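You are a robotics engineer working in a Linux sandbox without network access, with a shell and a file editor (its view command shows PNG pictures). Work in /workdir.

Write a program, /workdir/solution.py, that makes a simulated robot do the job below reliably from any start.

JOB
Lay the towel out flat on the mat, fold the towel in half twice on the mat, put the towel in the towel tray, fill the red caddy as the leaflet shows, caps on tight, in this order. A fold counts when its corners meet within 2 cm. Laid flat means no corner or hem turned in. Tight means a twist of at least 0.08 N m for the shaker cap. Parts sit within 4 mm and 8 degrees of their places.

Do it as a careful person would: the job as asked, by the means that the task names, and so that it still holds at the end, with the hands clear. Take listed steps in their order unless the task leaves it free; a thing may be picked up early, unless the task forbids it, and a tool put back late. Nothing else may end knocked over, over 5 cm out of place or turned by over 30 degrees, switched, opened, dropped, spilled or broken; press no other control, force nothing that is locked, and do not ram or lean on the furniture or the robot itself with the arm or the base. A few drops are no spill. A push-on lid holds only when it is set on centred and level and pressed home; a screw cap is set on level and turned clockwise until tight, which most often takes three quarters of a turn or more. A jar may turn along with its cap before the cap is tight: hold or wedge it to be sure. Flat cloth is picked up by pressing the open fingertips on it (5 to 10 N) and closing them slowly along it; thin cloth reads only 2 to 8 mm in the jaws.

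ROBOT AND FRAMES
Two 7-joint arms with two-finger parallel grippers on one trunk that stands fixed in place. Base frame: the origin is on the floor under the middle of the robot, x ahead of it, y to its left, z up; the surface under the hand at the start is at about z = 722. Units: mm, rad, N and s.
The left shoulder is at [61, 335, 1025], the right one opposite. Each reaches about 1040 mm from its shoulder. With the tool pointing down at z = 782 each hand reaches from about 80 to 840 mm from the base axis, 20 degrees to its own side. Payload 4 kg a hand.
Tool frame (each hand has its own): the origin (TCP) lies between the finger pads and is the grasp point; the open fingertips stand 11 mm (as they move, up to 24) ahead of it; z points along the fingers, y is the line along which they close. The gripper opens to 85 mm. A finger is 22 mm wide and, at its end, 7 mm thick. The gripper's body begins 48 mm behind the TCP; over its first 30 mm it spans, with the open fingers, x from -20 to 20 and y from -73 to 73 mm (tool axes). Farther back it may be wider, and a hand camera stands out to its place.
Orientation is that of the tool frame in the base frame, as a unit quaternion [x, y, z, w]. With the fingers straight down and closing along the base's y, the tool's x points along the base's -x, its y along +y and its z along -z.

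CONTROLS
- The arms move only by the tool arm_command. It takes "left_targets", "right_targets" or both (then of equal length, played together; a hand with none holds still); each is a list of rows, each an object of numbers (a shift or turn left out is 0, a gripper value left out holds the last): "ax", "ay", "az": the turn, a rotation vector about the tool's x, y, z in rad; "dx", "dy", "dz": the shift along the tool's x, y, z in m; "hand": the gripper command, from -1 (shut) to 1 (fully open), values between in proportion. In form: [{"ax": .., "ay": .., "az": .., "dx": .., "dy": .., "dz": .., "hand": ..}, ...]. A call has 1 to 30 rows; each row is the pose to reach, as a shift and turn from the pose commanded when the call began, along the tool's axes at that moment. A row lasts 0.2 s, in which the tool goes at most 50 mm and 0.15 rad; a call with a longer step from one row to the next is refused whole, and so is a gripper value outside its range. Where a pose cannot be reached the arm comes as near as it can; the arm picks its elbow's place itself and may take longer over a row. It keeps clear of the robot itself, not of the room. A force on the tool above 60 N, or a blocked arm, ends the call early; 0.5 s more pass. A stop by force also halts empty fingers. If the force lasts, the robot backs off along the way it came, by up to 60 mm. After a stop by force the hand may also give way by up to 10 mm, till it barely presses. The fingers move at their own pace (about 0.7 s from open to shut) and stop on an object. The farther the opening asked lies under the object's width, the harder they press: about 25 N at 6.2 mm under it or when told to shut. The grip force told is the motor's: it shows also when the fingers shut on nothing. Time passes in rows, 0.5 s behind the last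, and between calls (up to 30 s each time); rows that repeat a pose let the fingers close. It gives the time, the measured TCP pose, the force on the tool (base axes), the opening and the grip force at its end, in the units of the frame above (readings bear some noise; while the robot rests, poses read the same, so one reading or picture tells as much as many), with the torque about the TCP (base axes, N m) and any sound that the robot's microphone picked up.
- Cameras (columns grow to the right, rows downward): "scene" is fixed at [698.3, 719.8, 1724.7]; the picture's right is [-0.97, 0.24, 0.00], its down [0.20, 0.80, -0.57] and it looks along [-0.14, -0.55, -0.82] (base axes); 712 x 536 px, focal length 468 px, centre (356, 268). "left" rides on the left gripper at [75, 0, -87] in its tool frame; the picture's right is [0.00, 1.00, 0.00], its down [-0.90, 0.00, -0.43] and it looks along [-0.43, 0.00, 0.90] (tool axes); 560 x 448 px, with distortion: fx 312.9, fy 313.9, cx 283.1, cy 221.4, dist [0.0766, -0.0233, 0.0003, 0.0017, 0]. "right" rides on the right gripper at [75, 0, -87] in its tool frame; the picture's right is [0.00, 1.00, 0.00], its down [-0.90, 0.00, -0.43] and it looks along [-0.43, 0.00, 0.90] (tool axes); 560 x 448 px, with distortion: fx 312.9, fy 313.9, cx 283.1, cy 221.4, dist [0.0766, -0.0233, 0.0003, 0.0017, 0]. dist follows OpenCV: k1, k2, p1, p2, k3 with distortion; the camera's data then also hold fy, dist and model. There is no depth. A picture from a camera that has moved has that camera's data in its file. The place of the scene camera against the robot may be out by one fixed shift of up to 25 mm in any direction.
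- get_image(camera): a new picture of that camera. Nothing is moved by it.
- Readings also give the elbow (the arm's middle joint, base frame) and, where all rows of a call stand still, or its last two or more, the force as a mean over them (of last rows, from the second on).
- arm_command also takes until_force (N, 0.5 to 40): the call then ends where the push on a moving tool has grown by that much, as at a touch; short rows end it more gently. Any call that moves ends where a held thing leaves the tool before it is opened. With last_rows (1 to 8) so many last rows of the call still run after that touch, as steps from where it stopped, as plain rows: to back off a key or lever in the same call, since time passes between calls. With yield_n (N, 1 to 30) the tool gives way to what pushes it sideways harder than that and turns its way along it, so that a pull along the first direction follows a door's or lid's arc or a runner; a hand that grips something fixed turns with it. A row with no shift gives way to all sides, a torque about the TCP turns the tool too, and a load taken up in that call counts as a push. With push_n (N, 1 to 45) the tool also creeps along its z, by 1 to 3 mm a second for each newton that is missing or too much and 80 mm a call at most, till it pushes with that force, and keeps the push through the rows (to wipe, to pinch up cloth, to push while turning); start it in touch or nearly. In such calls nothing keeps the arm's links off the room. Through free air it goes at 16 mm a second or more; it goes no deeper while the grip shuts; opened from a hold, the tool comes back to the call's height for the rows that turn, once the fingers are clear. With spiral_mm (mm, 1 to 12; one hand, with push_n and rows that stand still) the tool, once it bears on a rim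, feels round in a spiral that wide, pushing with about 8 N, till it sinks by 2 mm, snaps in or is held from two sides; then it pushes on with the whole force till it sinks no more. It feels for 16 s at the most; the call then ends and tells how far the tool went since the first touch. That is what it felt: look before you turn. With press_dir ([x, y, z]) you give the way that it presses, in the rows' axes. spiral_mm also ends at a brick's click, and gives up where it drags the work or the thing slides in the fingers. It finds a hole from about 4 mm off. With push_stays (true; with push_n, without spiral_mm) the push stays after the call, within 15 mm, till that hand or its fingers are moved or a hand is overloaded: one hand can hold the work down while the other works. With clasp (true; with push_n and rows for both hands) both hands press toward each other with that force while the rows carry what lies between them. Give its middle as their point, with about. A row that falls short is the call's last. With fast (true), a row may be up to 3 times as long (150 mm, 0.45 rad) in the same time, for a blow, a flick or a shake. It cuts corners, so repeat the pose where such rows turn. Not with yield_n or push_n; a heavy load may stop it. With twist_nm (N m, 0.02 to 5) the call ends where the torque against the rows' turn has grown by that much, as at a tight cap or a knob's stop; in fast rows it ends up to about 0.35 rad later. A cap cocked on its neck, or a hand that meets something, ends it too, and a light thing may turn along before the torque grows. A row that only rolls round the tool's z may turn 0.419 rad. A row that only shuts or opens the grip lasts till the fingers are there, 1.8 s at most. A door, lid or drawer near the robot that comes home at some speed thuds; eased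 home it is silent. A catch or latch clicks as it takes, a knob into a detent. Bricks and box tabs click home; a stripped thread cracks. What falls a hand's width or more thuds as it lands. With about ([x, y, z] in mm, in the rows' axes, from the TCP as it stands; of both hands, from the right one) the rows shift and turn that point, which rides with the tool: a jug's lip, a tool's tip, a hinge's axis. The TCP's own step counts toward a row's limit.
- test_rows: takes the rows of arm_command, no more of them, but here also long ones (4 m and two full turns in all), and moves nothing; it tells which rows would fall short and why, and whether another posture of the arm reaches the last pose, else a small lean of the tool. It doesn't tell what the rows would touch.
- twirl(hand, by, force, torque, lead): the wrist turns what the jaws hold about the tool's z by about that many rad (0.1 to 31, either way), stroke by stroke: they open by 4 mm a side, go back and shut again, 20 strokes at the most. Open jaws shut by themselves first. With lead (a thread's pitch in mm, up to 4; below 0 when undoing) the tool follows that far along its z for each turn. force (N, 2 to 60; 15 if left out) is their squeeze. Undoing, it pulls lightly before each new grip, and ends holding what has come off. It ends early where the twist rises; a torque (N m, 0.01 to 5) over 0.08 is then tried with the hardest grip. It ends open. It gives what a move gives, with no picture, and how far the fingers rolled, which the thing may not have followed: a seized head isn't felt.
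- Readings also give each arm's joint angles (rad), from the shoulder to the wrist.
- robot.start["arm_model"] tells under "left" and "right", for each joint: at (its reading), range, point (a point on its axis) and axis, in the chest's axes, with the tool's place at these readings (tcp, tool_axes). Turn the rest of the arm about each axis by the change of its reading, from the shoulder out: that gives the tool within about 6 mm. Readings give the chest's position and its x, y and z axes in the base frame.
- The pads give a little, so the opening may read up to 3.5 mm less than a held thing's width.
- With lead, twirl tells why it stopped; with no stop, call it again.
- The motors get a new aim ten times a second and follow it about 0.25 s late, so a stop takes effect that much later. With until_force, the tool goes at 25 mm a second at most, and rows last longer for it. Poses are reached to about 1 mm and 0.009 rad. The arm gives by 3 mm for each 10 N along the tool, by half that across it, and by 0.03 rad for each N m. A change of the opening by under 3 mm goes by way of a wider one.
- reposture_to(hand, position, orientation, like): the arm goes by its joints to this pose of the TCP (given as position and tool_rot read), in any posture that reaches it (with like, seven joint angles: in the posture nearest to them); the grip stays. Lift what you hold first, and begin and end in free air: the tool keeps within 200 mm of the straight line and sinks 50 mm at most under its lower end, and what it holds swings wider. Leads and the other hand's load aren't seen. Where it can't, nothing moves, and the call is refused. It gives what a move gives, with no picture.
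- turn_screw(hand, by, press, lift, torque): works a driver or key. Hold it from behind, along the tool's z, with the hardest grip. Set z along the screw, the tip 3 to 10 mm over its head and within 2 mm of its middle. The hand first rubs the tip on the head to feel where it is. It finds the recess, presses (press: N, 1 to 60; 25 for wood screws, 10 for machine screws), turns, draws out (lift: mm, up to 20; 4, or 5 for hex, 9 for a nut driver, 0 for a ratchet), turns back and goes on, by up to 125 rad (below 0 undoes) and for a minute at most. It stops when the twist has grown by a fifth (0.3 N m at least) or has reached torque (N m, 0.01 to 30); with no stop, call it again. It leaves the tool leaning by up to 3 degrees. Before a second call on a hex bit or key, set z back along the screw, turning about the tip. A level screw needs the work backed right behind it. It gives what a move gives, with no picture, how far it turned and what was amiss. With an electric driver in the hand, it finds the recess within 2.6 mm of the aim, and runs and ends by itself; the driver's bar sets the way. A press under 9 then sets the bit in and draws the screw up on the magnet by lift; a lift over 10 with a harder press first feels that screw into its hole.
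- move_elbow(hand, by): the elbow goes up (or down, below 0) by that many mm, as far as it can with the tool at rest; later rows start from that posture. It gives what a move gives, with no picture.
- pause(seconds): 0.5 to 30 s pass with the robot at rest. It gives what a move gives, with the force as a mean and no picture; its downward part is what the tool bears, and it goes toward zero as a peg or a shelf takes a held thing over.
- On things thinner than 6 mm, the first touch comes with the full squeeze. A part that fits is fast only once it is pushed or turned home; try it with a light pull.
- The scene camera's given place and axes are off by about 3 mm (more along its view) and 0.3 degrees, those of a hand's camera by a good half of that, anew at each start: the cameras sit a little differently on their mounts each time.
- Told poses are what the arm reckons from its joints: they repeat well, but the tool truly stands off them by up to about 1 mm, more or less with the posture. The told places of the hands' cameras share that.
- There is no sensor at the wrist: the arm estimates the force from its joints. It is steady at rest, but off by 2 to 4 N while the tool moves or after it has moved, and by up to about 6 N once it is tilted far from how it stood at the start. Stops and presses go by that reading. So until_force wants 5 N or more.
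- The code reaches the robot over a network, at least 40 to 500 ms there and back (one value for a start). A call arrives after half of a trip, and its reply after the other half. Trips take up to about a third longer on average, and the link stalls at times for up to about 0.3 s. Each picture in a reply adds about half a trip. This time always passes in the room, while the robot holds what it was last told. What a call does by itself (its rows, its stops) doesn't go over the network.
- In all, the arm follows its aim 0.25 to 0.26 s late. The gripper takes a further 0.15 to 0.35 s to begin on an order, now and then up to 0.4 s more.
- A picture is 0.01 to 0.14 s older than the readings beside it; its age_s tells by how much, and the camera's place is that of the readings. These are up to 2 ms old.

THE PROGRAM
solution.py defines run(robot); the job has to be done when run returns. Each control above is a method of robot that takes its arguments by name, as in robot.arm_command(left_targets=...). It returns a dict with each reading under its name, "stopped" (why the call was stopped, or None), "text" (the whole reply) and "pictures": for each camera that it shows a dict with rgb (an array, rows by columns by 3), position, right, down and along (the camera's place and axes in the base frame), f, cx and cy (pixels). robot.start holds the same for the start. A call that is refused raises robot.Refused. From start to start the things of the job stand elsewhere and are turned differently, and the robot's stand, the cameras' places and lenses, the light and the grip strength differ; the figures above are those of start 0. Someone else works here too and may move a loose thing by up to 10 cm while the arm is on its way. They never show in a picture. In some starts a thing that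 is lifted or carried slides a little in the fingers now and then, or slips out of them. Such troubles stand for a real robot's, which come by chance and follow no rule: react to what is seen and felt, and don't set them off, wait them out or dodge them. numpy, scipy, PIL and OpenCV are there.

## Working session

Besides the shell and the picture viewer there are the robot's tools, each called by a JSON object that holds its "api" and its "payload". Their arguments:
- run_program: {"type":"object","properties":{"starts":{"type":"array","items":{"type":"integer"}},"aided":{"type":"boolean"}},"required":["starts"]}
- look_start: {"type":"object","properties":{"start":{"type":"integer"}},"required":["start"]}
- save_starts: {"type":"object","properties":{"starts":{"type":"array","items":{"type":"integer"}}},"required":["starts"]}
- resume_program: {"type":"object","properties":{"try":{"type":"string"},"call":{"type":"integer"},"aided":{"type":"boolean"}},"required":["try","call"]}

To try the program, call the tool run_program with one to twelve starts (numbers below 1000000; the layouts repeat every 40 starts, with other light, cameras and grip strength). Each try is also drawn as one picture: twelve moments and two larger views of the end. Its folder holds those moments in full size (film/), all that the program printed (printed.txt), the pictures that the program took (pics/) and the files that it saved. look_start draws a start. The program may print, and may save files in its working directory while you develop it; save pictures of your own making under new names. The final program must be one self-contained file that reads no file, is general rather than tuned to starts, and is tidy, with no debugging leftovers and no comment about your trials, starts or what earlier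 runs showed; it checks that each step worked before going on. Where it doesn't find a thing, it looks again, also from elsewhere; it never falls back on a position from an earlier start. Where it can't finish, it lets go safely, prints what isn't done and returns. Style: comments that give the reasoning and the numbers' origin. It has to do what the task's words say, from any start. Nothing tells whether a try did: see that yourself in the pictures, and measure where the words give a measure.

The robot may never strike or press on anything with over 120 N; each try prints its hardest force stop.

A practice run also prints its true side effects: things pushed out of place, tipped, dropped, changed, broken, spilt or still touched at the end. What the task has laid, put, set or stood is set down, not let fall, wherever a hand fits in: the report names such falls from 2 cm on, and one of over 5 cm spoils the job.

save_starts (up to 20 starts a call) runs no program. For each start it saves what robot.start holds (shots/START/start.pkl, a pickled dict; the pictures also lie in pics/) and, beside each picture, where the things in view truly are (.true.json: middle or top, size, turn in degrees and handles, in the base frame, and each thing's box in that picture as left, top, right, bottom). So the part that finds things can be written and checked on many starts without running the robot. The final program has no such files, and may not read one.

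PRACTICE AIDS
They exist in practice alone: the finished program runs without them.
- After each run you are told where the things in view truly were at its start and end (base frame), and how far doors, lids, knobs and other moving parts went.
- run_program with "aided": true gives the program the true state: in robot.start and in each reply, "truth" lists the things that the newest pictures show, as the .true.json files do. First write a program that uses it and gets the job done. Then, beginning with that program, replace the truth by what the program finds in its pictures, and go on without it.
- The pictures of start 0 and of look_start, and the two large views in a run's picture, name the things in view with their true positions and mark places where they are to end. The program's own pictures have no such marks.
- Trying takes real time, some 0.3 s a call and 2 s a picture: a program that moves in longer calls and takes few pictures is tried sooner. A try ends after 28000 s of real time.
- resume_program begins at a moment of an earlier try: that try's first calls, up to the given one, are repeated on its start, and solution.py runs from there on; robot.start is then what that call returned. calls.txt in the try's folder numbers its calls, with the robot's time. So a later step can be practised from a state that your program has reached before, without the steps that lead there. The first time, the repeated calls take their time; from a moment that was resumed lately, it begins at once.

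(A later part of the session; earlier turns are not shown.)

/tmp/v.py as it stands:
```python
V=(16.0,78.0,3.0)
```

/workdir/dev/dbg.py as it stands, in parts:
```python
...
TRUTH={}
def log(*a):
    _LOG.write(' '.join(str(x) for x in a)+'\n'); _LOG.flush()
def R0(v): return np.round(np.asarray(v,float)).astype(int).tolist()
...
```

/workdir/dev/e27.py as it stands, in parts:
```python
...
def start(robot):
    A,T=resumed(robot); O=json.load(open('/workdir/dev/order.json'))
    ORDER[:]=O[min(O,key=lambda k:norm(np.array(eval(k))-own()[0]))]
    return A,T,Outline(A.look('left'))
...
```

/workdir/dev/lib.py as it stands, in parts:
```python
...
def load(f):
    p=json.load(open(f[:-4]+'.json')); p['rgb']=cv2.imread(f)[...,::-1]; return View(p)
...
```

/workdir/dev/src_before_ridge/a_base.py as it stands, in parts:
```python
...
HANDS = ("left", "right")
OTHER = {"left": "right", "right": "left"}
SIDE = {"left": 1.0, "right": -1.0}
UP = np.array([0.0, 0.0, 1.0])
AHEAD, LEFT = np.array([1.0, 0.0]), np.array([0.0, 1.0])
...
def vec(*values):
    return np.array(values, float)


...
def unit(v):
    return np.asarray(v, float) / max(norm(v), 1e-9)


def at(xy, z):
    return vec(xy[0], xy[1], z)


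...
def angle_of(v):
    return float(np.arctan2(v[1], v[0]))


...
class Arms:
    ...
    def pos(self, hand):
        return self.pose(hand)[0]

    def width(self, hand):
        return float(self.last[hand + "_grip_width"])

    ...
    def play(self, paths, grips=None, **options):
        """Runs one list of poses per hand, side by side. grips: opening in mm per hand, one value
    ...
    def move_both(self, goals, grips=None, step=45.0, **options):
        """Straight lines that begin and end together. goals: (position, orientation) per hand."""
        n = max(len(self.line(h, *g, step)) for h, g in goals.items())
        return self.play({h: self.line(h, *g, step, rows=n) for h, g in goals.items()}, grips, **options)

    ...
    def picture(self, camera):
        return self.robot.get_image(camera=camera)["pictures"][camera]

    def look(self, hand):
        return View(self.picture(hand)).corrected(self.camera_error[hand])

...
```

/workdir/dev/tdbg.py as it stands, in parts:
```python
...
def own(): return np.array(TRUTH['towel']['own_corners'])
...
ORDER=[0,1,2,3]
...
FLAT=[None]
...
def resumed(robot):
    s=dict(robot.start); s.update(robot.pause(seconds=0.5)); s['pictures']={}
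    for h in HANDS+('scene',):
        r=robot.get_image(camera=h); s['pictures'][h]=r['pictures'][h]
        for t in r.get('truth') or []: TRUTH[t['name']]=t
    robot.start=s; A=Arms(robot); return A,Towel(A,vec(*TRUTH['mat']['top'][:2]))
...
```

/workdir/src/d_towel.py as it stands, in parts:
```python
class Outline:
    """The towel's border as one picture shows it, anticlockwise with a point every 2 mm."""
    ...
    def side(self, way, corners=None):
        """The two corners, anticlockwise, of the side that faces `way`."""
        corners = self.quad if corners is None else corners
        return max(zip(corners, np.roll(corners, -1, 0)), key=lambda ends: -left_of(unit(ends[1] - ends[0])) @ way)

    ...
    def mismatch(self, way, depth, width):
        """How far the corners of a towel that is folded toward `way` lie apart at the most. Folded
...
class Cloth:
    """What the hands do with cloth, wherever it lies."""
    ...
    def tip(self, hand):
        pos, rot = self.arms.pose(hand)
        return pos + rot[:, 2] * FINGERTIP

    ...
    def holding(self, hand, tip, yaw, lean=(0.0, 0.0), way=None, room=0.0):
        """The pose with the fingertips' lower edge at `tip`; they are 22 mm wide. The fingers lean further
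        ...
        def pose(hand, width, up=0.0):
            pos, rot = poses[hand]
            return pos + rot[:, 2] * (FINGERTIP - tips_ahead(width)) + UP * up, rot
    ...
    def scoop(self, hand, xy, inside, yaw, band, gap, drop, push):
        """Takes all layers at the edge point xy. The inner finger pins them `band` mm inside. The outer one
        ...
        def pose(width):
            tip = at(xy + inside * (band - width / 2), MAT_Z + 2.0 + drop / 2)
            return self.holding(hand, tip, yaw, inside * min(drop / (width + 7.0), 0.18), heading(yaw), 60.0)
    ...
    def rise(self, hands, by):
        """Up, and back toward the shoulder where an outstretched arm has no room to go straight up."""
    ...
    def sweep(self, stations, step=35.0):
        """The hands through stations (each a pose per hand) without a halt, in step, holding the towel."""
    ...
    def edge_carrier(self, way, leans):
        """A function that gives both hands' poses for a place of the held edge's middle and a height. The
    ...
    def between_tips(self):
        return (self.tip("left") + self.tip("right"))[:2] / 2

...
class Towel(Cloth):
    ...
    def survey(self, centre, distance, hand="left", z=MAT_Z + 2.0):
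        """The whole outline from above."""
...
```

```bash
cd /workdir && cat src/a_base.py && cat src/z_run.py
```

```text
import collections
import copy
import functools
import itertools

import numpy as np
import cv2
from scipy import ndimage
from scipy.optimize import least_squares
from scipy.spatial.transform import Rotation

HANDS = ("left", "right")
OTHER = {"left": "right", "right": "left"}
SIDE = {"left": 1.0, "right": -1.0}
UP = np.array([0.0, 0.0, 1.0])
AHEAD, LEFT = np.array([1.0, 0.0]), np.array([0.0, 1.0])
DOWN = np.diag([-1.0, 1.0, -1.0])   # fingers down, closing along y, camera toward the robot
MAT_Z = 722.0                       # the working surface, from the robot's description
TABLE_Z = 720.0                     # the mat is 2 mm thick
FULL_OPEN = 85.0
FINGERTIP = 24.0                    # how far the half-shut fingertips stand ahead of the TCP

# Sizes in mm, measured with the hands' cameras.
MAT_SIZE = np.array([540.0, 520.0])
TRAY_SIZE = np.array([280.0, 210.0])   # along the middle of its rim
TRAY_FLOOR, TRAY_TOP = 724.0, 746.0
TOWEL = (395.0, 295.0)
PINCH_OPENING = 50.0                # a narrower pinch doesn't raise a ridge in flat cloth
CORNER_INSET = 13.0                 # a fingertip this far inside an edge lies wholly on the cloth
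HANG_Z = 1430.0                     # hung from here by a corner, the towel leaves room for a hand below


class Setback(Exception):
    """A step didn't go as planned; the text says how. Whoever catches it looks again and starts over."""


def vec(*values):
    return np.array(values, float)


def norm(v):
    return float(np.linalg.norm(v))


def unit(v):
    return np.asarray(v, float) / max(norm(v), 1e-9)


def at(xy, z):
    return vec(xy[0], xy[1], z)


def heading(angle):
    return vec(np.cos(angle), np.sin(angle))


def angle_of(v):
    return float(np.arctan2(v[1], v[0]))


def left_of(v):
    return vec(-v[1], v[0])


def wrap(angle, period=2 * np.pi):
    return (angle + period / 2) % period - period / 2


def turn(rotvec):
    return Rotation.from_rotvec(rotvec).as_matrix()


def rotvec_of(matrix):
    return Rotation.from_matrix(matrix).as_rotvec()


def tool(yaw, lean=(0.0, 0.0)):
    """Orientation with the camera on the side `yaw`, the fingers swung from straight down
    toward the level direction `lean` by that vector's length (rad)."""
    return turn([lean[1], -lean[0], 0.0]) @ turn([0.0, 0.0, yaw - np.pi]) @ DOWN


def yaw_and_lean(rot):
    """The inverse of tool()."""
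    z = rot[:, 2]
    lean = unit(z[:2]) * np.arccos(np.clip(-z[2], -1.0, 1.0))
    upright = turn([lean[1], -lean[0], 0.0]).T @ rot
    return angle_of(upright[:, 0]), lean


def tips_ahead(opening):
    """The fingers swing on 57 mm links, so their tips come forward as they close."""
    return FINGERTIP - 13.0 * (opening / FULL_OPEN) ** 2.6


def hand_clearance(pos, rot, opening, points):
    """The least distance from the points to the hand, taken as boxes round the fingertips, the
    fingers, the body and the camera."""
    local = (points - pos) @ rot
    boxes = (((-11.0, -opening / 2 - 9.0, -12.0), (11.0, opening / 2 + 9.0, tips_ahead(opening))),
             ((-20.0, -opening / 2 - 30.0, -48.0), (20.0, opening / 2 + 30.0, -12.0)),
             ((-36.0, -73.0, -200.0), (36.0, 73.0, -48.0)), ((30.0, -35.0, -125.0), (100.0, 35.0, -65.0)))
    return min(np.linalg.norm(np.maximum(np.maximum(low - local, local - high), 0.0), axis=1).min(initial=1e3)
               for low, high in boxes)


class Kinematics:
    """One arm as shoulder ball, elbow hinge and wrist ball, built from the robot's own model."""

    def __init__(self, start, hand):
        model = start["arm_model"][hand]
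        chest, axes = vec(*start["chest position"]), np.array(start["chest axes"], float).T
        self.q0 = vec(*model["at"])
        self.limits = np.array(model["range"], float)
        self.points = np.array(model["point"], float) @ axes.T + chest
        self.axes = np.array([unit(a) for a in model["axis"]]) @ axes.T
        self.tcp0 = axes @ vec(*model["tcp"]) + chest
        self.rot0 = axes @ np.array(model["tool_axes"], float).T
        self.shoulder = self.points[1]
        self.upper = norm(self.points[3] - self.points[1])
        self.fore = norm(self.points[5] - self.points[3])
        self.hand_length = norm(self.tcp0 - self.points[5])

    def forward(self, q):
        """TCP, orientation, and the joints' points and axes at the angles q."""
        rot, shift, points, axes = np.eye(3), np.zeros(3), [], []
        steps = turn(self.axes * (q - self.q0)[:, None])
        for point, axis, step in zip(self.points, self.axes, steps):
            points.append(rot @ point + shift)
            axes.append(rot @ axis)
            shift = shift + rot @ (point - step @ point)
            rot = rot @ step
        return rot @ self.tcp0 + shift, rot @ self.rot0, np.array(points), np.array(axes)

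    def wrist(self, pos, rot):
        return pos - rot[:, 2] * self.hand_length

    def azimuth(self, pos, rot):
        return angle_of(self.wrist(pos, rot) - self.shoulder)

    def elbow(self, pos, rot):
        """The elbow at its highest place for this pose; None if the wrist is out of range."""
        line = self.wrist(pos, rot) - self.shoulder
        d = norm(line)
        if not 265.0 < d < self.upper + self.fore - 8.0:
            return None
        along = (d * d + self.upper ** 2 - self.fore ** 2) / (2 * d)
        rise = unit(UP - line * line[2] / (d * d))
        return self.shoulder + line * along / d + rise * np.sqrt(self.upper ** 2 - along ** 2)

    def wrist_angles(self, pos, rot):
        """The three wrist angles of the elbow-up posture, up to their signs; None if too far."""
        elbow = self.elbow(pos, rot)
        if elbow is None:
            return None
        fore = unit(self.wrist(pos, rot) - elbow)
        level = unit(np.cross(UP, self.wrist(pos, rot) - self.shoulder))
        hinge = unit(np.cross(fore, rot[:, 2]))
        outer = np.cross(rot[:, 2], hinge)
        return vec(np.arctan2(np.cross(level, hinge) @ fore, level @ hinge),
                   np.arccos(np.clip(fore @ rot[:, 2], -1.0, 1.0)),
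                   np.arctan2(np.cross(outer, rot[:, 0]) @ rot[:, 2], outer @ rot[:, 0]))

    def reaches(self, pos, rot, margin=0.1):
        """Whether the elbow-up posture takes this pose with the wrist inside its ranges."""
        angles = self.wrist_angles(pos, rot)
        return angles is not None and bool(np.all(np.abs(angles) < self.limits[4:, 1] - margin))

    def posture(self, pos, rot):
        """Joint angles for this pose with the elbow up and the arm not twisted."""
        elbow = self.elbow(pos, rot)

        def error(q):
            p, r, points, _ = self.forward(q)
            away = np.zeros(3) if elbow is None else (points[3] - elbow) * 0.1
            return np.r_[p - pos, 300.0 * rotvec_of(r @ rot.T), away]
        low, high = self.limits[:, 0] + 0.01, self.limits[:, 1] - 0.01
        seeds = [vec(self.azimuth(pos, rot), 0.5, 0.0, 1.5, 0.0, 1.0, roll) for roll in (0.0, -2.2, 2.2)]
        fits = [least_squares(error, np.clip(s, low, high), bounds=(low, high), max_nfev=40) for s in seeds]
        return min(fits, key=lambda fit: fit.cost).x


class Arms:
    """Moves the two hands through poses given in the base frame."""

    def __init__(self, robot):
        self.robot = robot
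        self.last = robot.start
        self.heard = ""     # the sounds that the moves have made
        self.kin = {h: Kinematics(robot.start, h) for h in HANDS}
        self.camera_error = {h: np.zeros(6) for h in HANDS}
        self.mount = {}     # each camera's place and axes in its tool frame, focal length, middle row
        for hand in HANDS:
            view, (pos, rot) = View(robot.start["pictures"][hand]), self.pose(hand)
            self.mount[hand] = (rot.T @ (view.origin - pos), view.axes @ rot, *view.matrix[1, 1:])

    def pose(self, hand):
        return (vec(*self.last[hand + "_position"]),
                Rotation.from_quat(self.last[hand + "_tool_rot"]).as_matrix())

    def pos(self, hand):
        return self.pose(hand)[0]

    def width(self, hand):
        return float(self.last[hand + "_grip_width"])

    def force(self, hand):
        return vec(*self.last[hand + "_contact_force"])

    def line(self, hand, pos, rot=None, step=45.0, start=None, rows=1):
        """Poses along a straight line. The last joint has a gap in its range where the camera
        faces the shoulder, so the yaw goes the way round that does not cross it."""
        p0, r0 = start or self.pose(hand)
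        rot = r0 if rot is None else rot
        pos = np.asarray(pos, float)
        (y0, l0), (y1, l1) = yaw_and_lean(r0), yaw_and_lean(rot)

        def poses(spin):
            swing = np.hypot(spin, norm(l1 - l0)) + 0.5 * min(abs(spin), norm(l1 - l0))
            n = int(max(rows, np.ceil(norm(pos - p0) / step), np.ceil(swing / 0.14)))
            return [(p0 + (pos - p0) * t, tool(y0 + spin * t, l0 + (l1 - l0) * t))
                    for t in np.arange(1, n + 1) / n]

        def widest_roll(path):
            angles = [self.kin[hand].wrist_angles(*p) for p in [(p0, r0)] + path]
            return max((abs(a[2]) for a in angles if a is not None), default=0.0)
        spin = wrap(y1 - y0)
        path = poses(spin)
        if abs(spin) > 0.5 and widest_roll(path) > 2.8:
            other = poses(spin - np.sign(spin) * 2 * np.pi)
            return other if widest_roll(other) < widest_roll(path) - 0.05 else path
        return path

    def route(self, hand, stops, step=45.0):
        """Lines through several (position, orientation) stops."""
        path = []
        for pos, rot in stops:
            path += self.line(hand, pos, rot, step, path[-1] if path else None)
        return path

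    def play(self, paths, grips=None, **options):
        """Runs one list of poses per hand, side by side. grips: opening in mm per hand, one value
        or one per row. Rows count from the measured pose, so that the arm's sag doesn't add up.
        Returns False if a call ended early."""
        n = max(len(p) for p in paths.values())
        for first in range(0, n, 30):
            call = {}
            for hand, path in paths.items():
                p0, r0 = self.pose(hand)
                rows = []
                for i in range(first, min(first + 30, n)):
                    pos, rot = path[min(i, len(path) - 1)]
                    values = np.r_[r0.T @ (pos - p0) / 1000.0, rotvec_of(r0.T @ rot)]
                    row = dict(zip(("dx", "dy", "dz", "ax", "ay", "az"), values.tolist()))
                    if grips and hand in grips:
                        widths = np.atleast_1d(grips[hand])
                        width = widths[min(i, len(widths) - 1)]
                        row["hand"] = float(np.clip(2.0 * width / FULL_OPEN - 1.0, -1.0, 1.0))
                    rows.append(row)
                call[hand + "_targets"] = rows
            try:
                self.last = self.robot.arm_command(**call, **options)
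            except self.robot.Refused as refusal:
                raise Setback("a move was refused: %s" % refusal)
            self.heard += "".join(line for line in self.last["text"].split("\n") if line.startswith("heard"))
            if self.last["stopped"] is not None or "out of reach" in self.last["text"]:
                return False
        return True

    def move(self, hand, pos, rot=None, grip=None, step=45.0, **options):
        return self.play({hand: self.line(hand, pos, rot, step)},
                         None if grip is None else {hand: grip}, **options)

    def move_both(self, goals, grips=None, step=45.0, **options):
        """Straight lines that begin and end together. goals: (position, orientation) per hand."""
        n = max(len(self.line(h, *g, step)) for h, g in goals.items())
        return self.play({h: self.line(h, *g, step, rows=n) for h, g in goals.items()}, grips, **options)

    def grip(self, hands, width, **options):
        hands = [hands] if isinstance(hands, str) else hands
        return self.play({h: [self.pose(h)] for h in hands}, {h: width for h in hands}, **options)

    def pause(self, seconds=0.5):
        self.last = self.robot.pause(seconds=seconds)

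    def picture(self, camera):
        return self.robot.get_image(camera=camera)["pictures"][camera]

    def look(self, hand):
        return View(self.picture(hand)).corrected(self.camera_error[hand])

    def settle_posture(self, hand):
        """Wide turns swing the elbow aside or flip the wrist, and later moves then run into a joint's
        end. The elbow is raised with the tool at rest. Unwinding the wrist swings the tool, so that
        is only done with an open hand high above the table."""
        pos, rot = self.pose(hand)
        elbow = self.kin[hand].elbow(pos, rot)
        if elbow is None:
            return
        if norm(elbow - vec(*self.last[hand + "_elbow"])) > 130.0:
            try:
                self.last = self.robot.move_elbow(hand=hand, by=elbow[2] - self.last[hand + "_elbow"][2])
            except self.robot.Refused:
                pass
        joints = self.last[hand + "_joint angles"]
        wound = abs(joints[2]) > 1.3 or (abs(joints[4]) > 2.2 and rot[2, 2] < -0.75)
        if wound and pos[2] > 900.0 and self.width(hand) > FULL_OPEN - 3.0:
            self.reposture(hand, pos, rot)

    def reposture(self, hand, pos, rot):
        kin = self.kin[hand]
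        like = kin.posture(pos, rot)
        try:
            self.last = self.robot.reposture_to(hand=hand, position=pos.tolist(), like=like.tolist(),
                                                orientation=Rotation.from_matrix(rot).as_quat().tolist())
        except self.robot.Refused:
            return False
        return True

    def travel(self, goals, grips=None):
        """Takes hands through free air. A hand that the straight line leaves short goes by its joints."""
        if not self.move_both(goals, grips):
            for hand, (pos, rot) in goals.items():
                if not self.move(hand, pos, rot) and not self.reposture(hand, pos, rot):
                    raise Setback("the %s hand can't get to %s" % (hand, np.round(pos)))
        for hand in goals:
            self.settle_posture(hand)

    def look_pose(self, hand, point, distance, yaw=None, row=150.0):
        """The pose, as upright as the arm's reach allows, in which the hand's camera has `point`
        that far away in the middle of this picture row (the fingers hide the rows below 255)."""
        kin, (place, axes, focal, middle) = self.kin[hand], self.mount[hand]
        outward = unit((point - kin.shoulder)[:2])
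        yaw = angle_of(outward) if yaw is None else yaw
        ray = unit(axes[2] + axes[1] * (row - middle) / focal)
        upright = heading(yaw) * np.arctan2(-ray[0], ray[2])
        for lean in sorted(np.arange(-0.6, 1.2, 0.05), key=abs):
            rot = tool(yaw, upright + outward * lean)
            pos = point - rot @ (place + ray * distance)
            if kin.reaches(pos, rot):
                return pos, rot
        raise Setback("the %s camera can't be aimed at %s" % (hand, np.round(point)))


class Job:
    """The steps in their order, each checked before the next."""

    def __init__(self, arms):
        self.arms = arms
        self.mat = self.locate_mat()
        self.towel, self.kit = Towel(arms, self.mat), Kit(arms, self.mat)
        self.tray = None        # its middle and the heading of its long side
        self.near = self.mat + (150.0, 130.0)   # where to look for the towel first
        self.room_made = False
        self.stowed = False

    def locate_mat(self):
        arms, views = self.arms, []
        for x in (420.0, 720.0, 570.0):
            arms.travel({h: arms.look_pose(h, vec(x, y, MAT_Z), 540.0, 0.0) for h, y in zip(HANDS, (330.0, -170.0))})
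            views += [arms.look(h) for h in HANDS]
            mat = find_mat(views) if len(views) > 2 else None
            if mat is not None:
                return mat
        raise Setback("the mat isn't in view")

    def locate_tray(self):
        """The tray stands on the mat's right. It is looked for anew each time, since it may be moved."""
        arms = self.arms
        near = self.tray[0] if self.tray else self.mat + (-90.0, -395.0)
        for shift, distance in (((0.0, 0.0), 520.0), ((60.0, -60.0), 600.0), ((-40.0, 30.0), 600.0)):
            arms.travel({"right": arms.look_pose("right", at(near + shift, TRAY_TOP), distance, 0.0, 135.0),
                         "left": self.towel.park("left")}, {h: FULL_OPEN for h in HANDS})
            tray = find_tray(arms.look("right"), near + shift + (30.0, -20.0))
            if tray:
                self.tray = tray
                return
        raise Setback("the towel tray isn't in view")

    def in_tray(self, points, more=0.0):
        return np.all(np.abs((points - self.tray[0]) @ turn(UP * self.tray[1])[:2, :2]) < TRAY_SIZE / 2 + more, -1)

    def lift_towel(self, fold_x):
        """Takes the towel up from wherever it lies, once the parts are out of its way. Where it hides or
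        touches a part, it is first moved to the near end of the lane."""
        towel, kit = self.towel, self.kit
        for attempts_left in (2, 1, 0):
            outline = towel.find(self.near)
            if not self.room_made:
                self.room_made = kit.clear(outline, fold_x - 85.0) or not attempts_left
                outline = towel.find(outline.middle)
            rim = rim_of(*self.tray, count=30).reshape(-1, 2)
            towel.lift_heap(outline, np.vstack([kit.obstacles(), np.c_[rim, np.full(len(rim), TRAY_TOP)]]),
                            TRAY_FLOOR if self.in_tray(outline.middle) else MAT_Z)
            self.near = towel.place
            if self.room_made:
                return
            towel.let_go()
            self.arms.travel({"right": towel.park("right")})
            kit.scan()

    def fold_and_stow(self, slack):
        """One go from the towel as it lies to the towel in the tray. The limits on the corners' mismatch
        grow by `slack` mm."""
        towel = self.towel
        fold_x = max(self.tray[0][0], 520.0)    # in front of the tray, but not so near that the hands crowd the trunk
        self.lift_towel(fold_x)
        once = towel.fold_first(towel.lay_flat(), fold_x)
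        if once.mismatch(AHEAD, 199.0, 296.0) > FIRST_LIMIT + slack:
            raise Setback("the corners of the first fold don't meet")
        twice = towel.fold_second(once)
        if twice.mismatch(-LEFT, 148.0, 200.0) > SECOND_LIMIT + slack:
            raise Setback("the corners of the second fold don't meet")
        self.locate_tray()
        self.near = self.tray[0]
        stowed = towel.stow(twice, self.tray)
        self.locate_tray()
        if not self.in_tray(stowed.points).all():
            raise Setback("the towel isn't wholly in the tray")
        if stowed.mismatch(-left_of(heading(self.tray[1])), 148.0, 200.0) > TRAY_LIMIT + slack:
            raise Setback("the towel's layers have shifted on the way into the tray")

    def do_towel(self):
        """Cloth doesn't always fall the same way, so a go that ends badly is begun again."""
        for go in range(GOES):
            try:
                self.fold_and_stow(max(0.0, 2.0 * (go - 5)))
                self.stowed = True
                return
            except Setback as setback:
                print(setback)
            self.free_hands()

    def free_hands(self):
        """Whatever a hand holds is set down, and both hands go up and aside."""
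        for step in (self.kit.recover, self.towel.let_go, self.towel.let_go):
            try:
                if step != self.kit.recover or self.kit.held:
                    step()
            except Setback as setback:
                print(setback)

    def work(self):
        self.locate_tray()
        self.arms.travel({"right": self.towel.park("right")})
        self.kit.scan()
        if not self.kit.calibrate():
            self.kit.scan()
            self.kit.calibrate()
        self.do_towel()
        self.arms.travel({"right": self.towel.park("right")})
        self.kit.fill()

    def undone(self):
        return ["the towel isn't folded in its tray"] * (not self.stowed) + self.kit.undone()


FIRST_LIMIT, SECOND_LIMIT, TRAY_LIMIT, GOES = 10.0, 18.0, 18.0, 10


def run(robot):
    try:
        job = Job(Arms(robot))
    except Setback as setback:
        print("Nothing is done:", setback)
        return
    try:
        job.work()
    except Setback as setback:
        print(setback)
    job.free_hands()
    print("Not done: " + "; ".join(job.undone()) if job.undone() else "The job is done.")
```

```bash
cd /workdir && sed -n 272,366p src/d_towel.py; cat dev/e47.py; cat dev/e48.py; cat dev/lr.sh; cat dev/tdbg.py; cat dev/mk.sh
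```

```text
        raise Setback("the towel is nowhere on the table")

    def put_down(self):
        """Lowers what the hands hold onto the near part of the lane and lets go."""
        arms, spot = self.arms, vec(self.near + 150.0, self.lane - 20.0)
        holders = [h for h in HANDS if self.holds(h)]
        if holders and min(arms.pos(h)[2] for h in holders) < MAT_Z + 90.0:
            arms.grip(holders, 50.0)
            holders = []
        for hand in HANDS:
            if hand not in holders:
                if arms.pos(hand)[2] < 850.0:
                    self.rise([hand], 130.0)
                arms.travel({hand: self.park(hand)}, {hand: FULL_OPEN})
        if holders:
            half = np.clip(norm(arms.pos("left") - arms.pos("right")) / 2 - 10.0, 80.0, 170.0) * (len(holders) - 1)
            for xy, z in ((spot + AHEAD * 110.0, max(arms.pos(holders[0])[2] - 280.0, 880.0)), (spot, MAT_Z + 45.0)):
                arms.travel({h: self.holding(h, at(xy + LEFT * SIDE[h] * half, z), *yaw_and_lean(inward(h, 0.5)))
                             for h in holders})
            arms.grip(holders, 60.0)
            self.rise(holders, 130.0)
        return holders

    def shed(self, hand):
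        """Cloth can catch in a gripper's linkage and then hangs on with the jaws open. Held high, it
        fills that hand's picture. The other hand pulls it off."""
        arms, other = self.arms, OTHER[hand]
        arms.travel({hand: (at(self.hub, HANG_Z - 60.0), inward(hand, 1.2)), other: self.park(other)}, {h: FULL_OPEN for h in HANDS})
        if arms.look(hand).towel_mask.mean() < 0.04:
            return
        arms.travel({hand: (at(self.hub, HANG_Z), inward(hand, 1.2))})
        self.take_lowest_corner(other, HANG_Z - 400.0)
        for width, force in ((300.0, 30.0), (640.0, 22.0)):
            arms.move_both({h: (at(self.hub + vec(-40.0, SIDE[h] * width / 2), 1240.0), inward(h, 1.3)) for h in HANDS},
                           step=20.0, until_force=force)
        arms.travel({other: (at(self.hub, 1280.0), inward(other, 1.2)), hand: self.park(hand)})
        self.put_down()

    def let_go(self):
        """After a setback: the towel on the table and both hands free of it."""
        for hand in self.put_down():
            self.shed(hand)

    # From a heap to a towel held by a short edge.

    def lift_heap(self, outline, obstacles, floor=MAT_Z):
        """The left hand takes the heap near its rim, since a towel hung by its rim has one clearly
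        lowest corner. Places where it has missed before count as worse."""
        arms, shoulder = self.arms, self.arms.kin["left"].shoulder[:2]
        inner = [p + left_of(unit(q - p)) * 22.0 for p, q in zip(outline.points[::4], np.roll(outline.points, -4, 0)[::4])]
        polygon = outline.points.astype(np.float32)
        inner = [p for p in inner if cv2.pointPolygonTest(polygon, tuple(map(float, p)), True) > 19.0] or [outline.middle]

        def cost(xy):
            nearest = np.linalg.norm(obstacles[:, :2] - xy, axis=1).min(initial=1e3)
            return (norm(xy - shoulder) + 0.7 * abs(xy[1] - outline.middle[1]) + 3.0 * max(70.0 - nearest, 0.0)
                    + sum(200.0 for p in self.tried if norm(p - xy) < 45.0))
        for xy, aside in itertools.product(sorted(inner, key=cost), (0.0, 0.7, -0.7)):
            yaw = angle_of(xy - shoulder) + aside
            try:
                pos, rot = self.pinching("left", xy, yaw, z=floor)
            except Setback:
                continue
            if all(hand_clearance(pos - rot[:, 2] * back, rot, 60.0, obstacles) > 8.0 for back in (0.0, 40.0, 80.0)):
                break
        else:
            raise Setback("the hand has no room at the towel")
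        self.tried.append(xy)
        arms.travel({"left": (pos - rot[:, 2] * 130.0, rot)}, {"left": 60.0})
        self.pinch({"left": (pos, rot)}, opening=60.0)
        # Up over the heap's middle, so that the towel peels off and sweeps over nothing beside it.
        middle = (xy + outline.middle) / 2
        self.sweep([{"left": self.holding("left", at(p, z), yaw)} for p, z in
                    ((xy, 830.0), (middle, 980.0), (0.75 * middle + 0.25 * self.hub, 1180.0))])
        arms.travel({"left": (at(self.hub, HANG_Z), inward("left", 1.2))})
        self.check_hold(["left"])

    def lowest_point(self, views):
        """The towel's point that is lowest as seen from the line between the cameras: all pictures
        show that same point, so its place is sharp."""
        origin = views[0].origin
        level = at(unit(self.hub - origin[:2]), 0.0)

        def elevation(points):
            return (points[:, 2] - origin[2]) / ((points - origin) @ level)
        points = carve(views, grid(at(self.hub - 150.0, HANG_Z - 540.0), at(self.hub + 150.0, HANG_Z - 100.0), 4.0))
        if len(points) < 200:
            raise Setback("the hanging towel isn't in view")
        # Specks that hang free of the towel aren't part of it.
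        cells = np.round((points - points.min(0)) / 4.0).astype(int)
        solid = np.zeros(cells.max(0) + 1, bool)
        solid[tuple(cells.T)] = True
        labels = ndimage.label(ndimage.binary_dilation(solid), np.ones((3, 3, 3)))[0][tuple(cells.T)]
        points = points[labels == np.argmax(np.bincount(labels))]
        rough = points[np.argmin(elevation(points))]
def snap(A,w,cam='left'):
    A.picture(cam); C=own()[ORDER]; t=(Cloth(A).tip('left')); log('R',w,str(R0(C-t)).replace(', ',','),'top',round(TRUTH['towel']['top_z']-t[2]),[A.width(h) for h in HANDS])
def begin(robot):
    A,T=resumed(robot); t=robot.start['time']
    run='073_start11' if abs(T.mat[0]-650)<9 else '108_start55' if t<300 else '108_start43'
    ORDER[:]=[d for d in json.load(open('/workdir/runs/%s/outl.json'%run)) if d['distance']==380][-1]['order']; FLAT[0]=own()
    return A,T,Outline(A.look('left'))
_sw=Towel.sweep; _K=[0]
def _sweep(self,*a,**k):
    _K[0]+=1
    if _K[0]==1: snap(self.arms,'pinch')
    _sw(self,*a,**k)
    if _K[0] in (1,4): snap(self.arms,{1:'hang',4:'down'}[_K[0]])
Towel.sweep=_sweep
def body(robot):
    global G1,G2,SHIFT
    A,T,o=begin(robot); G1,G2,SHIFT=V; log('R variant',V)
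    o=T.fold_second(o); o.mismatch(-LEFT,148.0,200.0)
    o=T.stow(o,(T.mat+(-90,-395),0.0)); o.mismatch(-LEFT,148.0,200.0)
_pl0=Arms.play
def _pl1(self,paths,grips=None,**o):
    if o.get('push_n')==9.0 and max(self.width(h) for h in HANDS)<80: snap(self,'open')
    r=_pl0(self,paths,grips,**o)
    if o.get('push_n')==9.0: snap(self,'shut')
    return r
Arms.play=_pl1
cd /workdir; date +%H:%M; d=$(ls runs | tail -1); echo $d; grep '^R' runs/$d/log.txt | sed 's/^R //' | cut -c1-${2:-200}
[ -n "$1" ] && python3 - "$d" "$1" <<'P'
import sys;sys.path.insert(0,'dev')
from lib import *
fs=before(sys.argv[1],'^R ('+sys.argv[2]+')',1)
mont([cv2.imread(f) for f in fs],4,'dev/a.png',0.8)
P
import traceback,json
trace(Towel,'lift_heap','find_diagonal','change_to_edge','draw_flat','take_edge','scoop','gather','shed','put_down','lay_down')
trace(Kit,'set_aside','calibrate')
def own(): return np.array(TRUTH['towel']['own_corners'])
def state():
    C=own(); d=sorted(norm(C[i]-C[j]) for i in range(4) for j in range(i)); e=sorted(norm((C[i]-C[j])[:2]) for i in range(4) for j in range(i))
    return 'd3',R0(d),'d2',R0([e[1],e[-1]]),TRUTH['towel']['lies_open'],round(TRUTH['towel']['top_z']-722)
ORDER=[0,1,2,3]
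def stack():
    C=own(); d=max(norm(a-b) for a in C for b in C)
    if d>200:
        right=sorted(np.argsort(C[:,1])[:2],key=lambda i:-C[i,2]); left=[min((j for j in range(4) if j not in right),key=lambda j:abs(norm(FLAT[0][j]-FLAT[0][i])-295)) for i in right]
        far=[FLAT[0][i][0]>FLAT[0][:,0].mean() for i in right]
        if far[0]: right=right[::-1]; left=left[::-1]
        ORDER[:]=[right[0],right[1],left[1],left[0]]
        return ['pairs',R0((C[left[1]]-C[left[0]])[:2]),R0((C[right[1]]-C[right[0]])[:2])]
    C=C[ORDER]; return [round(d),str(R0(C[:,:2]-C[:,:2].mean(0))).replace(', ',','),'dz',R0(np.ptp(C[:,2])),'top',round(TRUTH['towel']['top_z']-722)]
FLAT=[None]
_sv=Towel.survey
def _survey(self,centre,distance,*a,**k):
    o=_sv(self,centre,distance,*a,**k)
    if distance==480.0: FLAT[0]=own()
    if distance==480.0: log('R flat',R0(np.ravel(o.size())),R0([o.flaw(AHEAD),o.flaw(-AHEAD)]),round(o.area/120000,3),*state()[4:],'err',R0([np.linalg.norm(o.quad-c[:2],axis=1).min() for c in own()]))
    else: log('R seen',int(distance),R0(np.ravel(o.size())),*(stack() if distance<400 and FLAT[0] is not None else state()))
    DUMP.append(dict(n=_N[0],distance=distance,points=o.points.tolist(),own=own().tolist(),order=[int(i) for i in ORDER],top=TRUTH['towel']['top_z'])); json.dump(DUMP,open('outl.json','w'))
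    return o
DUMP=[]
Towel.survey=_survey
_mm=Outline.mismatch
def _mis(self,way,depth,width):
    r=_mm(self,way,depth,width); log('R mis',round(r),R0([depth,width])); return r
Outline.mismatch=_mis
_pl=Towel.scoop
def _plw(self,hand,*a,**k):
    _pl(self,hand,*a,**k); log('R w',hand,self.arms.width(hand))
Towel.scoop=_plw
def setup(robot):
    A=Arms(robot); views=[]
    for x in (420,720):
        A.travel({'left':A.look_pose('left',vec(x,330,MAT_Z),540,0.0),'right':A.look_pose('right',vec(x,-170,MAT_Z),540,0.0)})
        views+=[A.look(h) for h in HANDS]
    mat=find_mat(views); T=Towel(A,mat); K=Kit(A,mat)
    K.caddy=find_caddy(views)
    near=mat+vec(-90,-395); A.travel({'right':A.look_pose('right',at(near,TRAY_TOP),520,0.0,135.0)}); tray=find_tray(A.look('right'),near+(30,-20))
    log('R tray',tray and (R0(tray[0]-near),round(tray[1],2)))
    A.travel({'right':T.park('right')})
    if K.caddy is None: K.scan()
    if K.caddy is not None: K.calibrate()
    return A,T,K,Outline(views[2],z=735.0).middle,(near,0.0)
def run(robot):
    try: body(robot)
    except Exception: log('R EXC',traceback.format_exc()[-300:].replace('\n','|'))
def resumed(robot):
    s=dict(robot.start); s.update(robot.pause(seconds=0.5)); s['pictures']={}
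    for h in HANDS+('scene',):
        r=robot.get_image(camera=h); s['pictures'][h]=r['pictures'][h]
        for t in r.get('truth') or []: TRUTH[t['name']]=t
    robot.start=s; A=Arms(robot); return A,Towel(A,vec(*TRUTH['mat']['top'][:2]))
def variant():
    k=int(open('/workdir/dev/counter.txt').read()); open('/workdir/dev/counter.txt','w').write(str(k+1)); return k
cd /workdir; cat src/[a-y]_*.py dev/dbg.py "$@" > solution.py; python3 -m py_compile solution.py && echo built
```

```bash
cd /workdir && cat dev/e46.py; cat dev/w1.py; cat dev/wdbg.py; cat dev/mw.sh; nproc; ls
```

```text
def snap(A,w,cam='left'):
    A.picture(cam); C=own()[ORDER]; t=(Cloth(A).tip('left')); log('R',w,str(R0(C-t)).replace(', ',','),'top',round(TRUTH['towel']['top_z']-t[2]),[A.width(h) for h in HANDS])
def gather(T,poses,op,end,push,approach=55.0):
    A=T.arms; n=int(np.ceil((op-end)/10))+1; ws=np.r_[op,op,op,np.linspace(op,end,n),end,end]
    def P(h,w,up=0.0): p,r=poses[h]; return p+r[:,2]*(FINGERTIP-tips_ahead(w))+UP*up,r
    if approach: A.travel({h:P(h,op,approach) for h in poses},{h:op for h in poses})
    A.move_both({h:P(h,op,6.0) for h in poses},{h:op for h in poses},step=8.0)
    A.move_both({h:P(h,op) for h in poses},step=4.0)
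    A.play({h:[P(h,w) for w in ws] for h in poses},{h:ws for h in poses},push_n=push)
def begin(robot):
    A,T=resumed(robot); C=own(); right=sorted(np.argsort(C[:,1])[:2],key=lambda i:-C[i,2]); 
    f={259:'073_start11',346:'108_start43',257:'108_start55'}; t=robot.start['time']; run=f[min(f,key=lambda k:abs(k-t+(1.5 if k==259 else 1.5)))]
    if abs(T.mat[0]-650)<9: run='073_start11'
    elif t<300: run='108_start55'
    ORDER[:]=[d for d in json.load(open('/workdir/runs/%s/outl.json'%run)) if d['distance']==380][-1]['order']; FLAT[0]=own()
    return A,T,Outline(A.look('left'))
def lay(T,end,hang,back=0.7,drag=75.0):
    A=T.arms
    def leans(z): return (vec(0.25,-0.55 if z>50 else -back),vec(-0.12,-0.2 if z>50 else -back))
    st=T.edge_carrier(LEFT,leans); c=T.between_tips(); first=end-LEFT*(hang+drag)
    T.sweep([st(c,55.0,0.0),st(c,hang+35.0,0.0)],30.0); snap(A,'hang')
    T.sweep([st((c+first)/2,hang+40.0,0.5),st(first,hang+22.0)],30.0)
    T.sweep([st(first+LEFT*5,hang+12.0),st(first+LEFT*95,hang-35.0),st(end-LEFT*55,45.0),st(end-LEFT*25,18.0)],25.0)
    T.sweep([st(end-LEFT*12,12.0),st(end,8.0)],8.0); snap(A,'down')
    ws=np.linspace(0,26,4); P={h:A.pose(h) for h in HANDS}
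    A.play({h:[(p+UP*0.3*w,r) for w in ws] for h,(p,r) in P.items()},{h:ws for h in HANDS})
    A.move_both({h:(A.pos(h)-r[:,2]*55.0,r) for h,(_,r) in P.items()},step=15.0)
    A.move_both({'left':(A.pos('left')+vec(-20,60,90),P['left'][1]),'right':(A.pos('right')+vec(0,-40,90),tool(0.0))})
def body(robot):
    A,T,o=begin(robot); k=variant(); op,op2,shift=[(84,0,-6),(80,68,-4),(56,0,-6),(84,0,0)][k]; log('R variant',k,op,op2,shift)
    ends={h:np.mean(o.side(-AHEAD*SIDE[h]),0)+LEFT*shift for h in HANDS}; out={h:unit(ends[h]-ends[OTHER[h]]) for h in HANDS}
    poses={h:T.pinching(h,ends[h]-out[h]*22,angle_of(out[h]),-0.18) for h in HANDS}
    if op2: gather(T,poses,op,24.0,9.0); A.move_both({h:(A.pos(h)+UP*8,A.pose(h)[1]) for h in HANDS},step=8.0); gather(T,poses,op2,0.0,9.0,0.0)
    else: gather(T,poses,op,0.0,9.0)
    snap(A,'pinch'); hang=148-(op+max(op2-24,0))/2+2.5
    end=vec(o.middle[0],T.lane+110); lay(T,end,hang)
    T.survey(end-LEFT*45,330.0).mismatch(LEFT,148.0,200.0)
def _do_towel(self):
    while _time.time()-_T0<BUDGET:
        try: self.fold_and_stow(0.0); self.stowed=True; log('R STOWED @%d'%(_time.time()-_T0))
        except Setback as s: print(s); self.free_hands()
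Job.do_towel=_do_towel
FIRST_LIMIT, SECOND_LIMIT, TRAY_LIMIT = 14.0, 30.0, 40.0
import json,traceback,re
_TOWEL[0]=True
def print(*a): log('R !',*a)
trace(Kit,'sight','calibrate','look_at_caddy','lower','set_aside','scan','recover','screw','clear')
trace(Towel,'lift_heap','find_diagonal','change_to_edge','draw_flat','take_edge','scoop','gather','shed','put_down','lay_down','stow')
def true_local(name):
    c=TRUTH['spill kit caddy']; t=TRUTH.get(name)
    if t is None: return None
    u=heading(np.radians(c['yaw'])); d=vec(*t['centre'][:2])-c['centre'][:2]; P={p.name:p for p in PARTS}[name]
    pl=PLACES[BOTTLE_OF.get(P,P)]
    return R0([d@u-pl[0],d@left_of(u)-pl[1],t['foot_top_z'][0]-c['centre'][2]+16-(70 if P in BOTTLE_OF else 5),t['tilt']])
_scan=Kit.scan
def _scanw(self):
    _scan(self)
    bad={p.name[:5]:(round(norm(c[:2]-TRUTH[p.name]['centre'][:2])) if p.name in TRUTH else -1,round(r[2,2]),TRUTH.get(p.name,{}).get('tilt')) for p,(c,r) in self.loose.items()}
    bad={k:v for k,v in bad.items() if not 0<=v[0]<8 or v[1]!=1 or v[2]>9}
    if bad or len(self.loose)!=8-len(self.filled): log('K scan',len(self.loose),'of',8-len(self.filled),bad or '')
if AIDED: Kit.scan=_scanw
_W=[]
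def _wrap_way(n):
    f=getattr(Kit,n)
    def g(self,part,rot,attempt):
        r=f(self,part,rot,attempt); log('K way',part.name[:4],r,round(self.above(self.seat(part)[0]))); return r
    setattr(Kit,n,g)
for _n in ('insert','set_on'): _wrap_way(_n)
_lk=Part.likeness; _L=[0]
def _lkw(self,*a):
    r=_lk(self,*a); _L[0]=round(100*float(r.max())); return r
Part.likeness=_lkw
_seated=Kit.seated
def _seatedw(self,part):
    r=_seated(self,part); log('K in',part.name[:4],AIDED and true_local(part.name),_L[0],'' if r else 'NO'); return r
Kit.seated=_seatedw
_ft=Kit.feel_top
def _ftw(self,cap,*a):
    r=_ft(self,cap,*a); rel=''
    if AIDED: self.arms.picture('left'); rel=(TRUTH[cap.name]['yaw']-TRUTH[BOTTLE_OF[cap].name]['yaw'])%360
    log('K top',cap.name[:4],round(r,1),rel,self.arms.heard[:30]); return r
Kit.feel_top=_ftw
def own(): return np.array(TRUTH['towel']['own_corners'])
ORDER=[0,1,2,3]; FLAT=[None]; DUMP=[]
def stack():
    C=own(); d=max(norm(a-b) for a in C for b in C)
    if d>200:
        right=sorted(np.argsort(C[:,1])[:2],key=lambda i:-C[i,2]); left=[min((j for j in range(4) if j not in right),key=lambda j:abs(norm(FLAT[0][j]-FLAT[0][i])-295)) for i in right]
        far=[FLAT[0][i][0]>FLAT[0][:,0].mean() for i in right]
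        if far[0]: right=right[::-1]; left=left[::-1]
        ORDER[:]=[right[0],right[1],left[1],left[0]]
        return ['pairs',R0((C[left[1]]-C[left[0]])[:2]),R0((C[right[1]]-C[right[0]])[:2])]
    C=C[ORDER]; return ['S%d'%round(d),R0(C[1:,:2]-C[0,:2]),'dz',R0(np.ptp(C[:,2]))]
_sv=Towel.survey
def _survey(self,centre,distance,*a,**k):
    o=_sv(self,centre,distance,*a,**k)
    if distance==480.0:
        log('F flat',R0(np.ravel(o.size())),R0([o.flaw(AHEAD),o.flaw(-AHEAD)]),round(o.area/120000,3),*([TRUTH['towel']['lies_open'],round(TRUTH['towel']['top_z']-722),'err',R0([np.linalg.norm(o.quad-c[:2],axis=1).min() for c in own()])] if AIDED else []))
        if AIDED: FLAT[0]=own()
    elif distance<400 and AIDED and FLAT[0] is not None: _S[:]=stack()
    if AIDED: DUMP.append(dict(n=_N[0],distance=distance,points=o.points.tolist(),own=own().tolist(),order=[int(i) for i in ORDER],top=TRUTH['towel']['top_z'])); json.dump(DUMP,open('outl.json','w'))
    return o
_S=[]
Towel.survey=_survey
_mm=Outline.mismatch
def _mis(self,way,depth,width):
    r=_mm(self,way,depth,width); log('R m%d'%round(r),*_S); return r
Outline.mismatch=_mis
_lf=Towel.lay_flat
def _lfw(self):
    o=_lf(self); log('R FLAT @%d'%(_time.time()-_T0)); return o
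Towel.lay_flat=_lfw
_run=run
def run(robot):
    for t in robot.start.get('truth') or []: TRUTH[t['name']]=t
    try: _run(robot)
    except Exception: log('R EXC',traceback.format_exc()[-400:].replace('\n','|'))
cd /workdir; a=$1; shift; { cat src/*.py dev/dbg.py; echo "AIDED=$a"; cat dev/wdbg.py "$@"; } > solution.py; python3 -m py_compile solution.py && echo built
2
__pycache__
dev
log.txt
pics
runs
shots
solution.py
src
start0
```

```bash
cd /workdir && for r in 110 113; do d=$(ls runs | grep "^$r"); echo $d; grep '^R' runs/$d/log.txt | cut -c1-160; done; grep -n "scoop" dev/src_before_ridge/d_towel.py; sed -n '/def fold_second/,/def stow/p' dev/src_before_ridge/d_towel.py
cat > dev/e49.py <<'E'
def snap(A,w,cam='left'):
    A.picture(cam); A.picture('scene'); C=own()[ORDER]; t=(Cloth(A).tip('left')); log('R',w,str(R0(C-t)).replace(', ',','),'top',round(TRUTH['towel']['top_z']-t[2]),[A.width(h) for h in HANDS])
def begin(robot):
    A,T=resumed(robot); t=robot.start['time']
    run='073_start11' if abs(T.mat[0]-650)<9 else '108_start55' if t<300 else '108_start43'
    ORDER[:]=[d for d in json.load(open('/workdir/runs/%s/outl.json'%run)) if d['distance']==380][-1]['order']; FLAT[0]=own()
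    return A,T,Outline(A.look('left'))
def fold_mid(T,once,band,shift,ln,lf,ly):
    A=T.arms
    ends={h:np.mean(once.side(-AHEAD*SIDE[h]),0)+LEFT*shift for h in HANDS}
    ins={h:unit(ends[OTHER[h]]-ends[h]) for h in HANDS}
    a=angle_of(ins['left']); yaws={'left':a-np.pi/2,'right':a+np.pi/2}
    L={'left':vec(ln,ly),'right':vec(-lf,ly)}
    for h in HANDS:
        T.scoop(h,ends[h],ins[h],yaws[h],band,14.0,6.0,8.0)
        T.sweep([{h:T.holding(h,T.tip(h)+UP*9.0-at(ins[h],0)*2.0,yaws[h],L[h]*(1,0))}])
    snap(A,'pinch')
    way,end=-LEFT,vec(once.middle[0],T.lane-40.0)
    hang=148+shift-11-10
    def leans(z): return L['left'],L['right']
    st=T.edge_carrier(way,leans); c=T.between_tips(); first=end-way*(hang+50)
    T.sweep([st(c,50.0,0.0),st(c,hang+35.0,0.0)],30.0); snap(A,'hang')
    T.sweep([st((c+first)/2,hang+40.0,0.5),st(first,hang+22.0)],30.0)
    T.sweep([st(first+way*5,hang+12.0),st(first+way*95,hang-45.0),st(end-way*55,50.0),st(end-way*25,26.0)],25.0)
    T.sweep([st(end-way*12,20.0),st(end,16.0)],8.0); snap(A,'down')
    ws=np.linspace(0,30,5); P={h:A.pose(h) for h in HANDS}
    A.play({h:[(p-at(ins[h],0)*w*0.5+UP*0.15*w,r) for w in ws] for h,(p,r) in P.items()},{h:ws for h in HANDS}); 
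    A.move_both({h:(A.pos(h)-at(ins[h],0)*25+UP*12,r) for h,(_,r) in P.items()},step=10.0); snap(A,'open')
    T.rise(HANDS,90.0)
    return T.survey(end-way*55,330.0)
def body(robot):
    A,T,o=begin(robot); log('R variant',V)
    o=fold_mid(T,o,*V); o.mismatch(-LEFT,148.0,200.0)
E
echo "V=(22.0,22.0,0.6,0.25,0.0)" > /tmp/v.py; bash dev/mk.sh dev/tdbg.py dev/e49.py /tmp/v.py
```

```text
110_start11
R variant 1 80 68 -4
R pinch [[-18,-101,-2],[-16,-103,-3],[-17,106,-3],[-20,102,0]] top 38 [6.3, 4.1]
R hang [[-25,-19,-98],[-25,-18,-105],[-19,-12,-107],[-23,-5,-105]] top 34 [5.9, 4.1]
R down [[-26,-106,-5],[-27,-106,-7],[-21,-106,-9],[-26,-97,-9]] top 35 [5.5, 4.1]
R seen 330 [203, 202, 153, 142] 10 [[-1,-3],[-3,-3],[4,-2],[-1,7]] dz 3 top 24
R mis 8 [148, 200]
113_start11
R variant (16.0, 78.0, 3.0)
R shut [[-23,-113,-2],[-21,-114,-3],[-20,114,-3],[-24,112,-1]] top 28 [16.3, 15.2]
R open [[-20,-121,7],[-17,-122,6],[-21,115,6],[-25,113,8]] top 40 [78.8, 78.8]
R shut [[-17,-90,-3],[-14,-96,-4],[-21,74,-4],[-24,73,-2]] top 51 [4.8, 7.0]
R pinch [[-17,-90,-3],[-14,-96,-4],[-21,74,-4],[-24,73,-2]] top 51 [4.8, 7.0]
R hang [[-7,-5,-88],[-11,-6,-108],[-18,1,-77],[-23,12,-73]] top 50 [4.8, 6.7]
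R down [[-31,57,-9],[-18,102,-10],[-21,77,-8],[-24,76,-5]] top 45 [4.8, 6.7]
R seen 330 [199, 205, 147, 161] 47 [[-8,-22],[6,23],[2,0],[0,0]] dz 4 top 21
R mis 21 [148, 200]
R w left 8.1
R w right 5.2
R seen 330 [202, 196, 149, 164] 28 [[-3,4],[2,17],[1,-11],[0,-11]] dz 4 top 21
R mis 28 [148, 200]
122:    def scoop(self, hand, xy, inside, yaw, band, gap, drop, push):
138:    def scoop_edge(self, near, far, yaws, leans, *how):
143:            self.scoop(hand, xy, left_of(along), angle_of(along) + yaw, *how)
540:        self.scoop_edge(near, far, (0.0, 0.0), leans, band, 7.0, 2.2, 10.0)
580:        self.scoop_edge(*folded.side(-LEFT), (np.pi, 0.0), leans, band, 14.0, 8.0, 8.0)
    def fold_second(self, once):
        """The right half is laid over onto the left one, which stays put, so the fold ends facing the
        tray. Returns the outline."""
        band = 44.0     # on a narrower band the lower layer doesn't buckle and is left behind
        (near, far), (far_goal, near_goal) = once.side(-LEFT), once.side(LEFT)
        leans = (vec(0.3, -0.45), vec(-0.22, 0.0))
        self.scoop_edge(near, far, (0.0, 0.0), leans, band, 7.0, 2.2, 10.0)
        along = unit(far_goal - near_goal)
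        way, start = left_of(along), self.between_tips()
        # The grips have gathered a band's width. Let go, the near corner falls back by 10 mm more than
        # the far one, so the held edge is turned by that much.
        station = self.edge_carrier(unit(way + along * 0.06), lambda z: leans)
        end = (near_goal + far_goal) / 2 + along * 5.0 - way * (band - 5.0)
        self.sweep([station(start + (end - start) * share, z, share)
                    for share, z in ((0.12, 40.0), (0.3, 68.0), (0.5, 80.0), (0.75, 62.0), (1.0, 30.0))], 20.0)
        self.release(way, 40.0)
        self.flatten_corner(near_goal + along * 15.0 - way * 15.0, along)
        return self.survey((near_goal + far_goal) / 2 - way * 75.0, 330.0)

    def flatten_corner(self, xy, along):
        """The grip has creased the two corners that it held, and they stand up about 25 mm at xy. They are
        taken as they stand, bent over the other way and laid down again."""
        arms, way = self.arms, left_of(along)

        def pose(back, z, lean):
            return {"left": self.holding("left", at(xy - way * back, MAT_Z + z), angle_of(along), -way * lean)}
        arms.travel({**pose(0.0, 70.0, 0.15), "right": self.park("right")}, {"left": 44.0})
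        arms.move_both(pose(0.0, 13.0, 0.15), step=15.0)
        arms.grip("left", 0.0)
        if self.holds("left"):
            self.sweep([pose(24.0, 36.0, 0.5), pose(85.0, 44.0, 0.8), pose(24.0, 36.0, 0.8), pose(-3.0, 20.0, 0.75)], 15.0)
            # The lower finger slides out from under them.
            pos, rot = arms.pose("left")
            arms.play({"left": [(pos + at(way * out, up), rot) for out, up in ((2, 1), (3, 1), (5, 2), (6, 2), (18, 6), (30, 14))]},
                      {"left": [5.0, 10.0, 15.0, 20.0]})
        self.rise(["left"], 90.0)

    # Into the tray.

    def stow(self, folded, tray):
built
```

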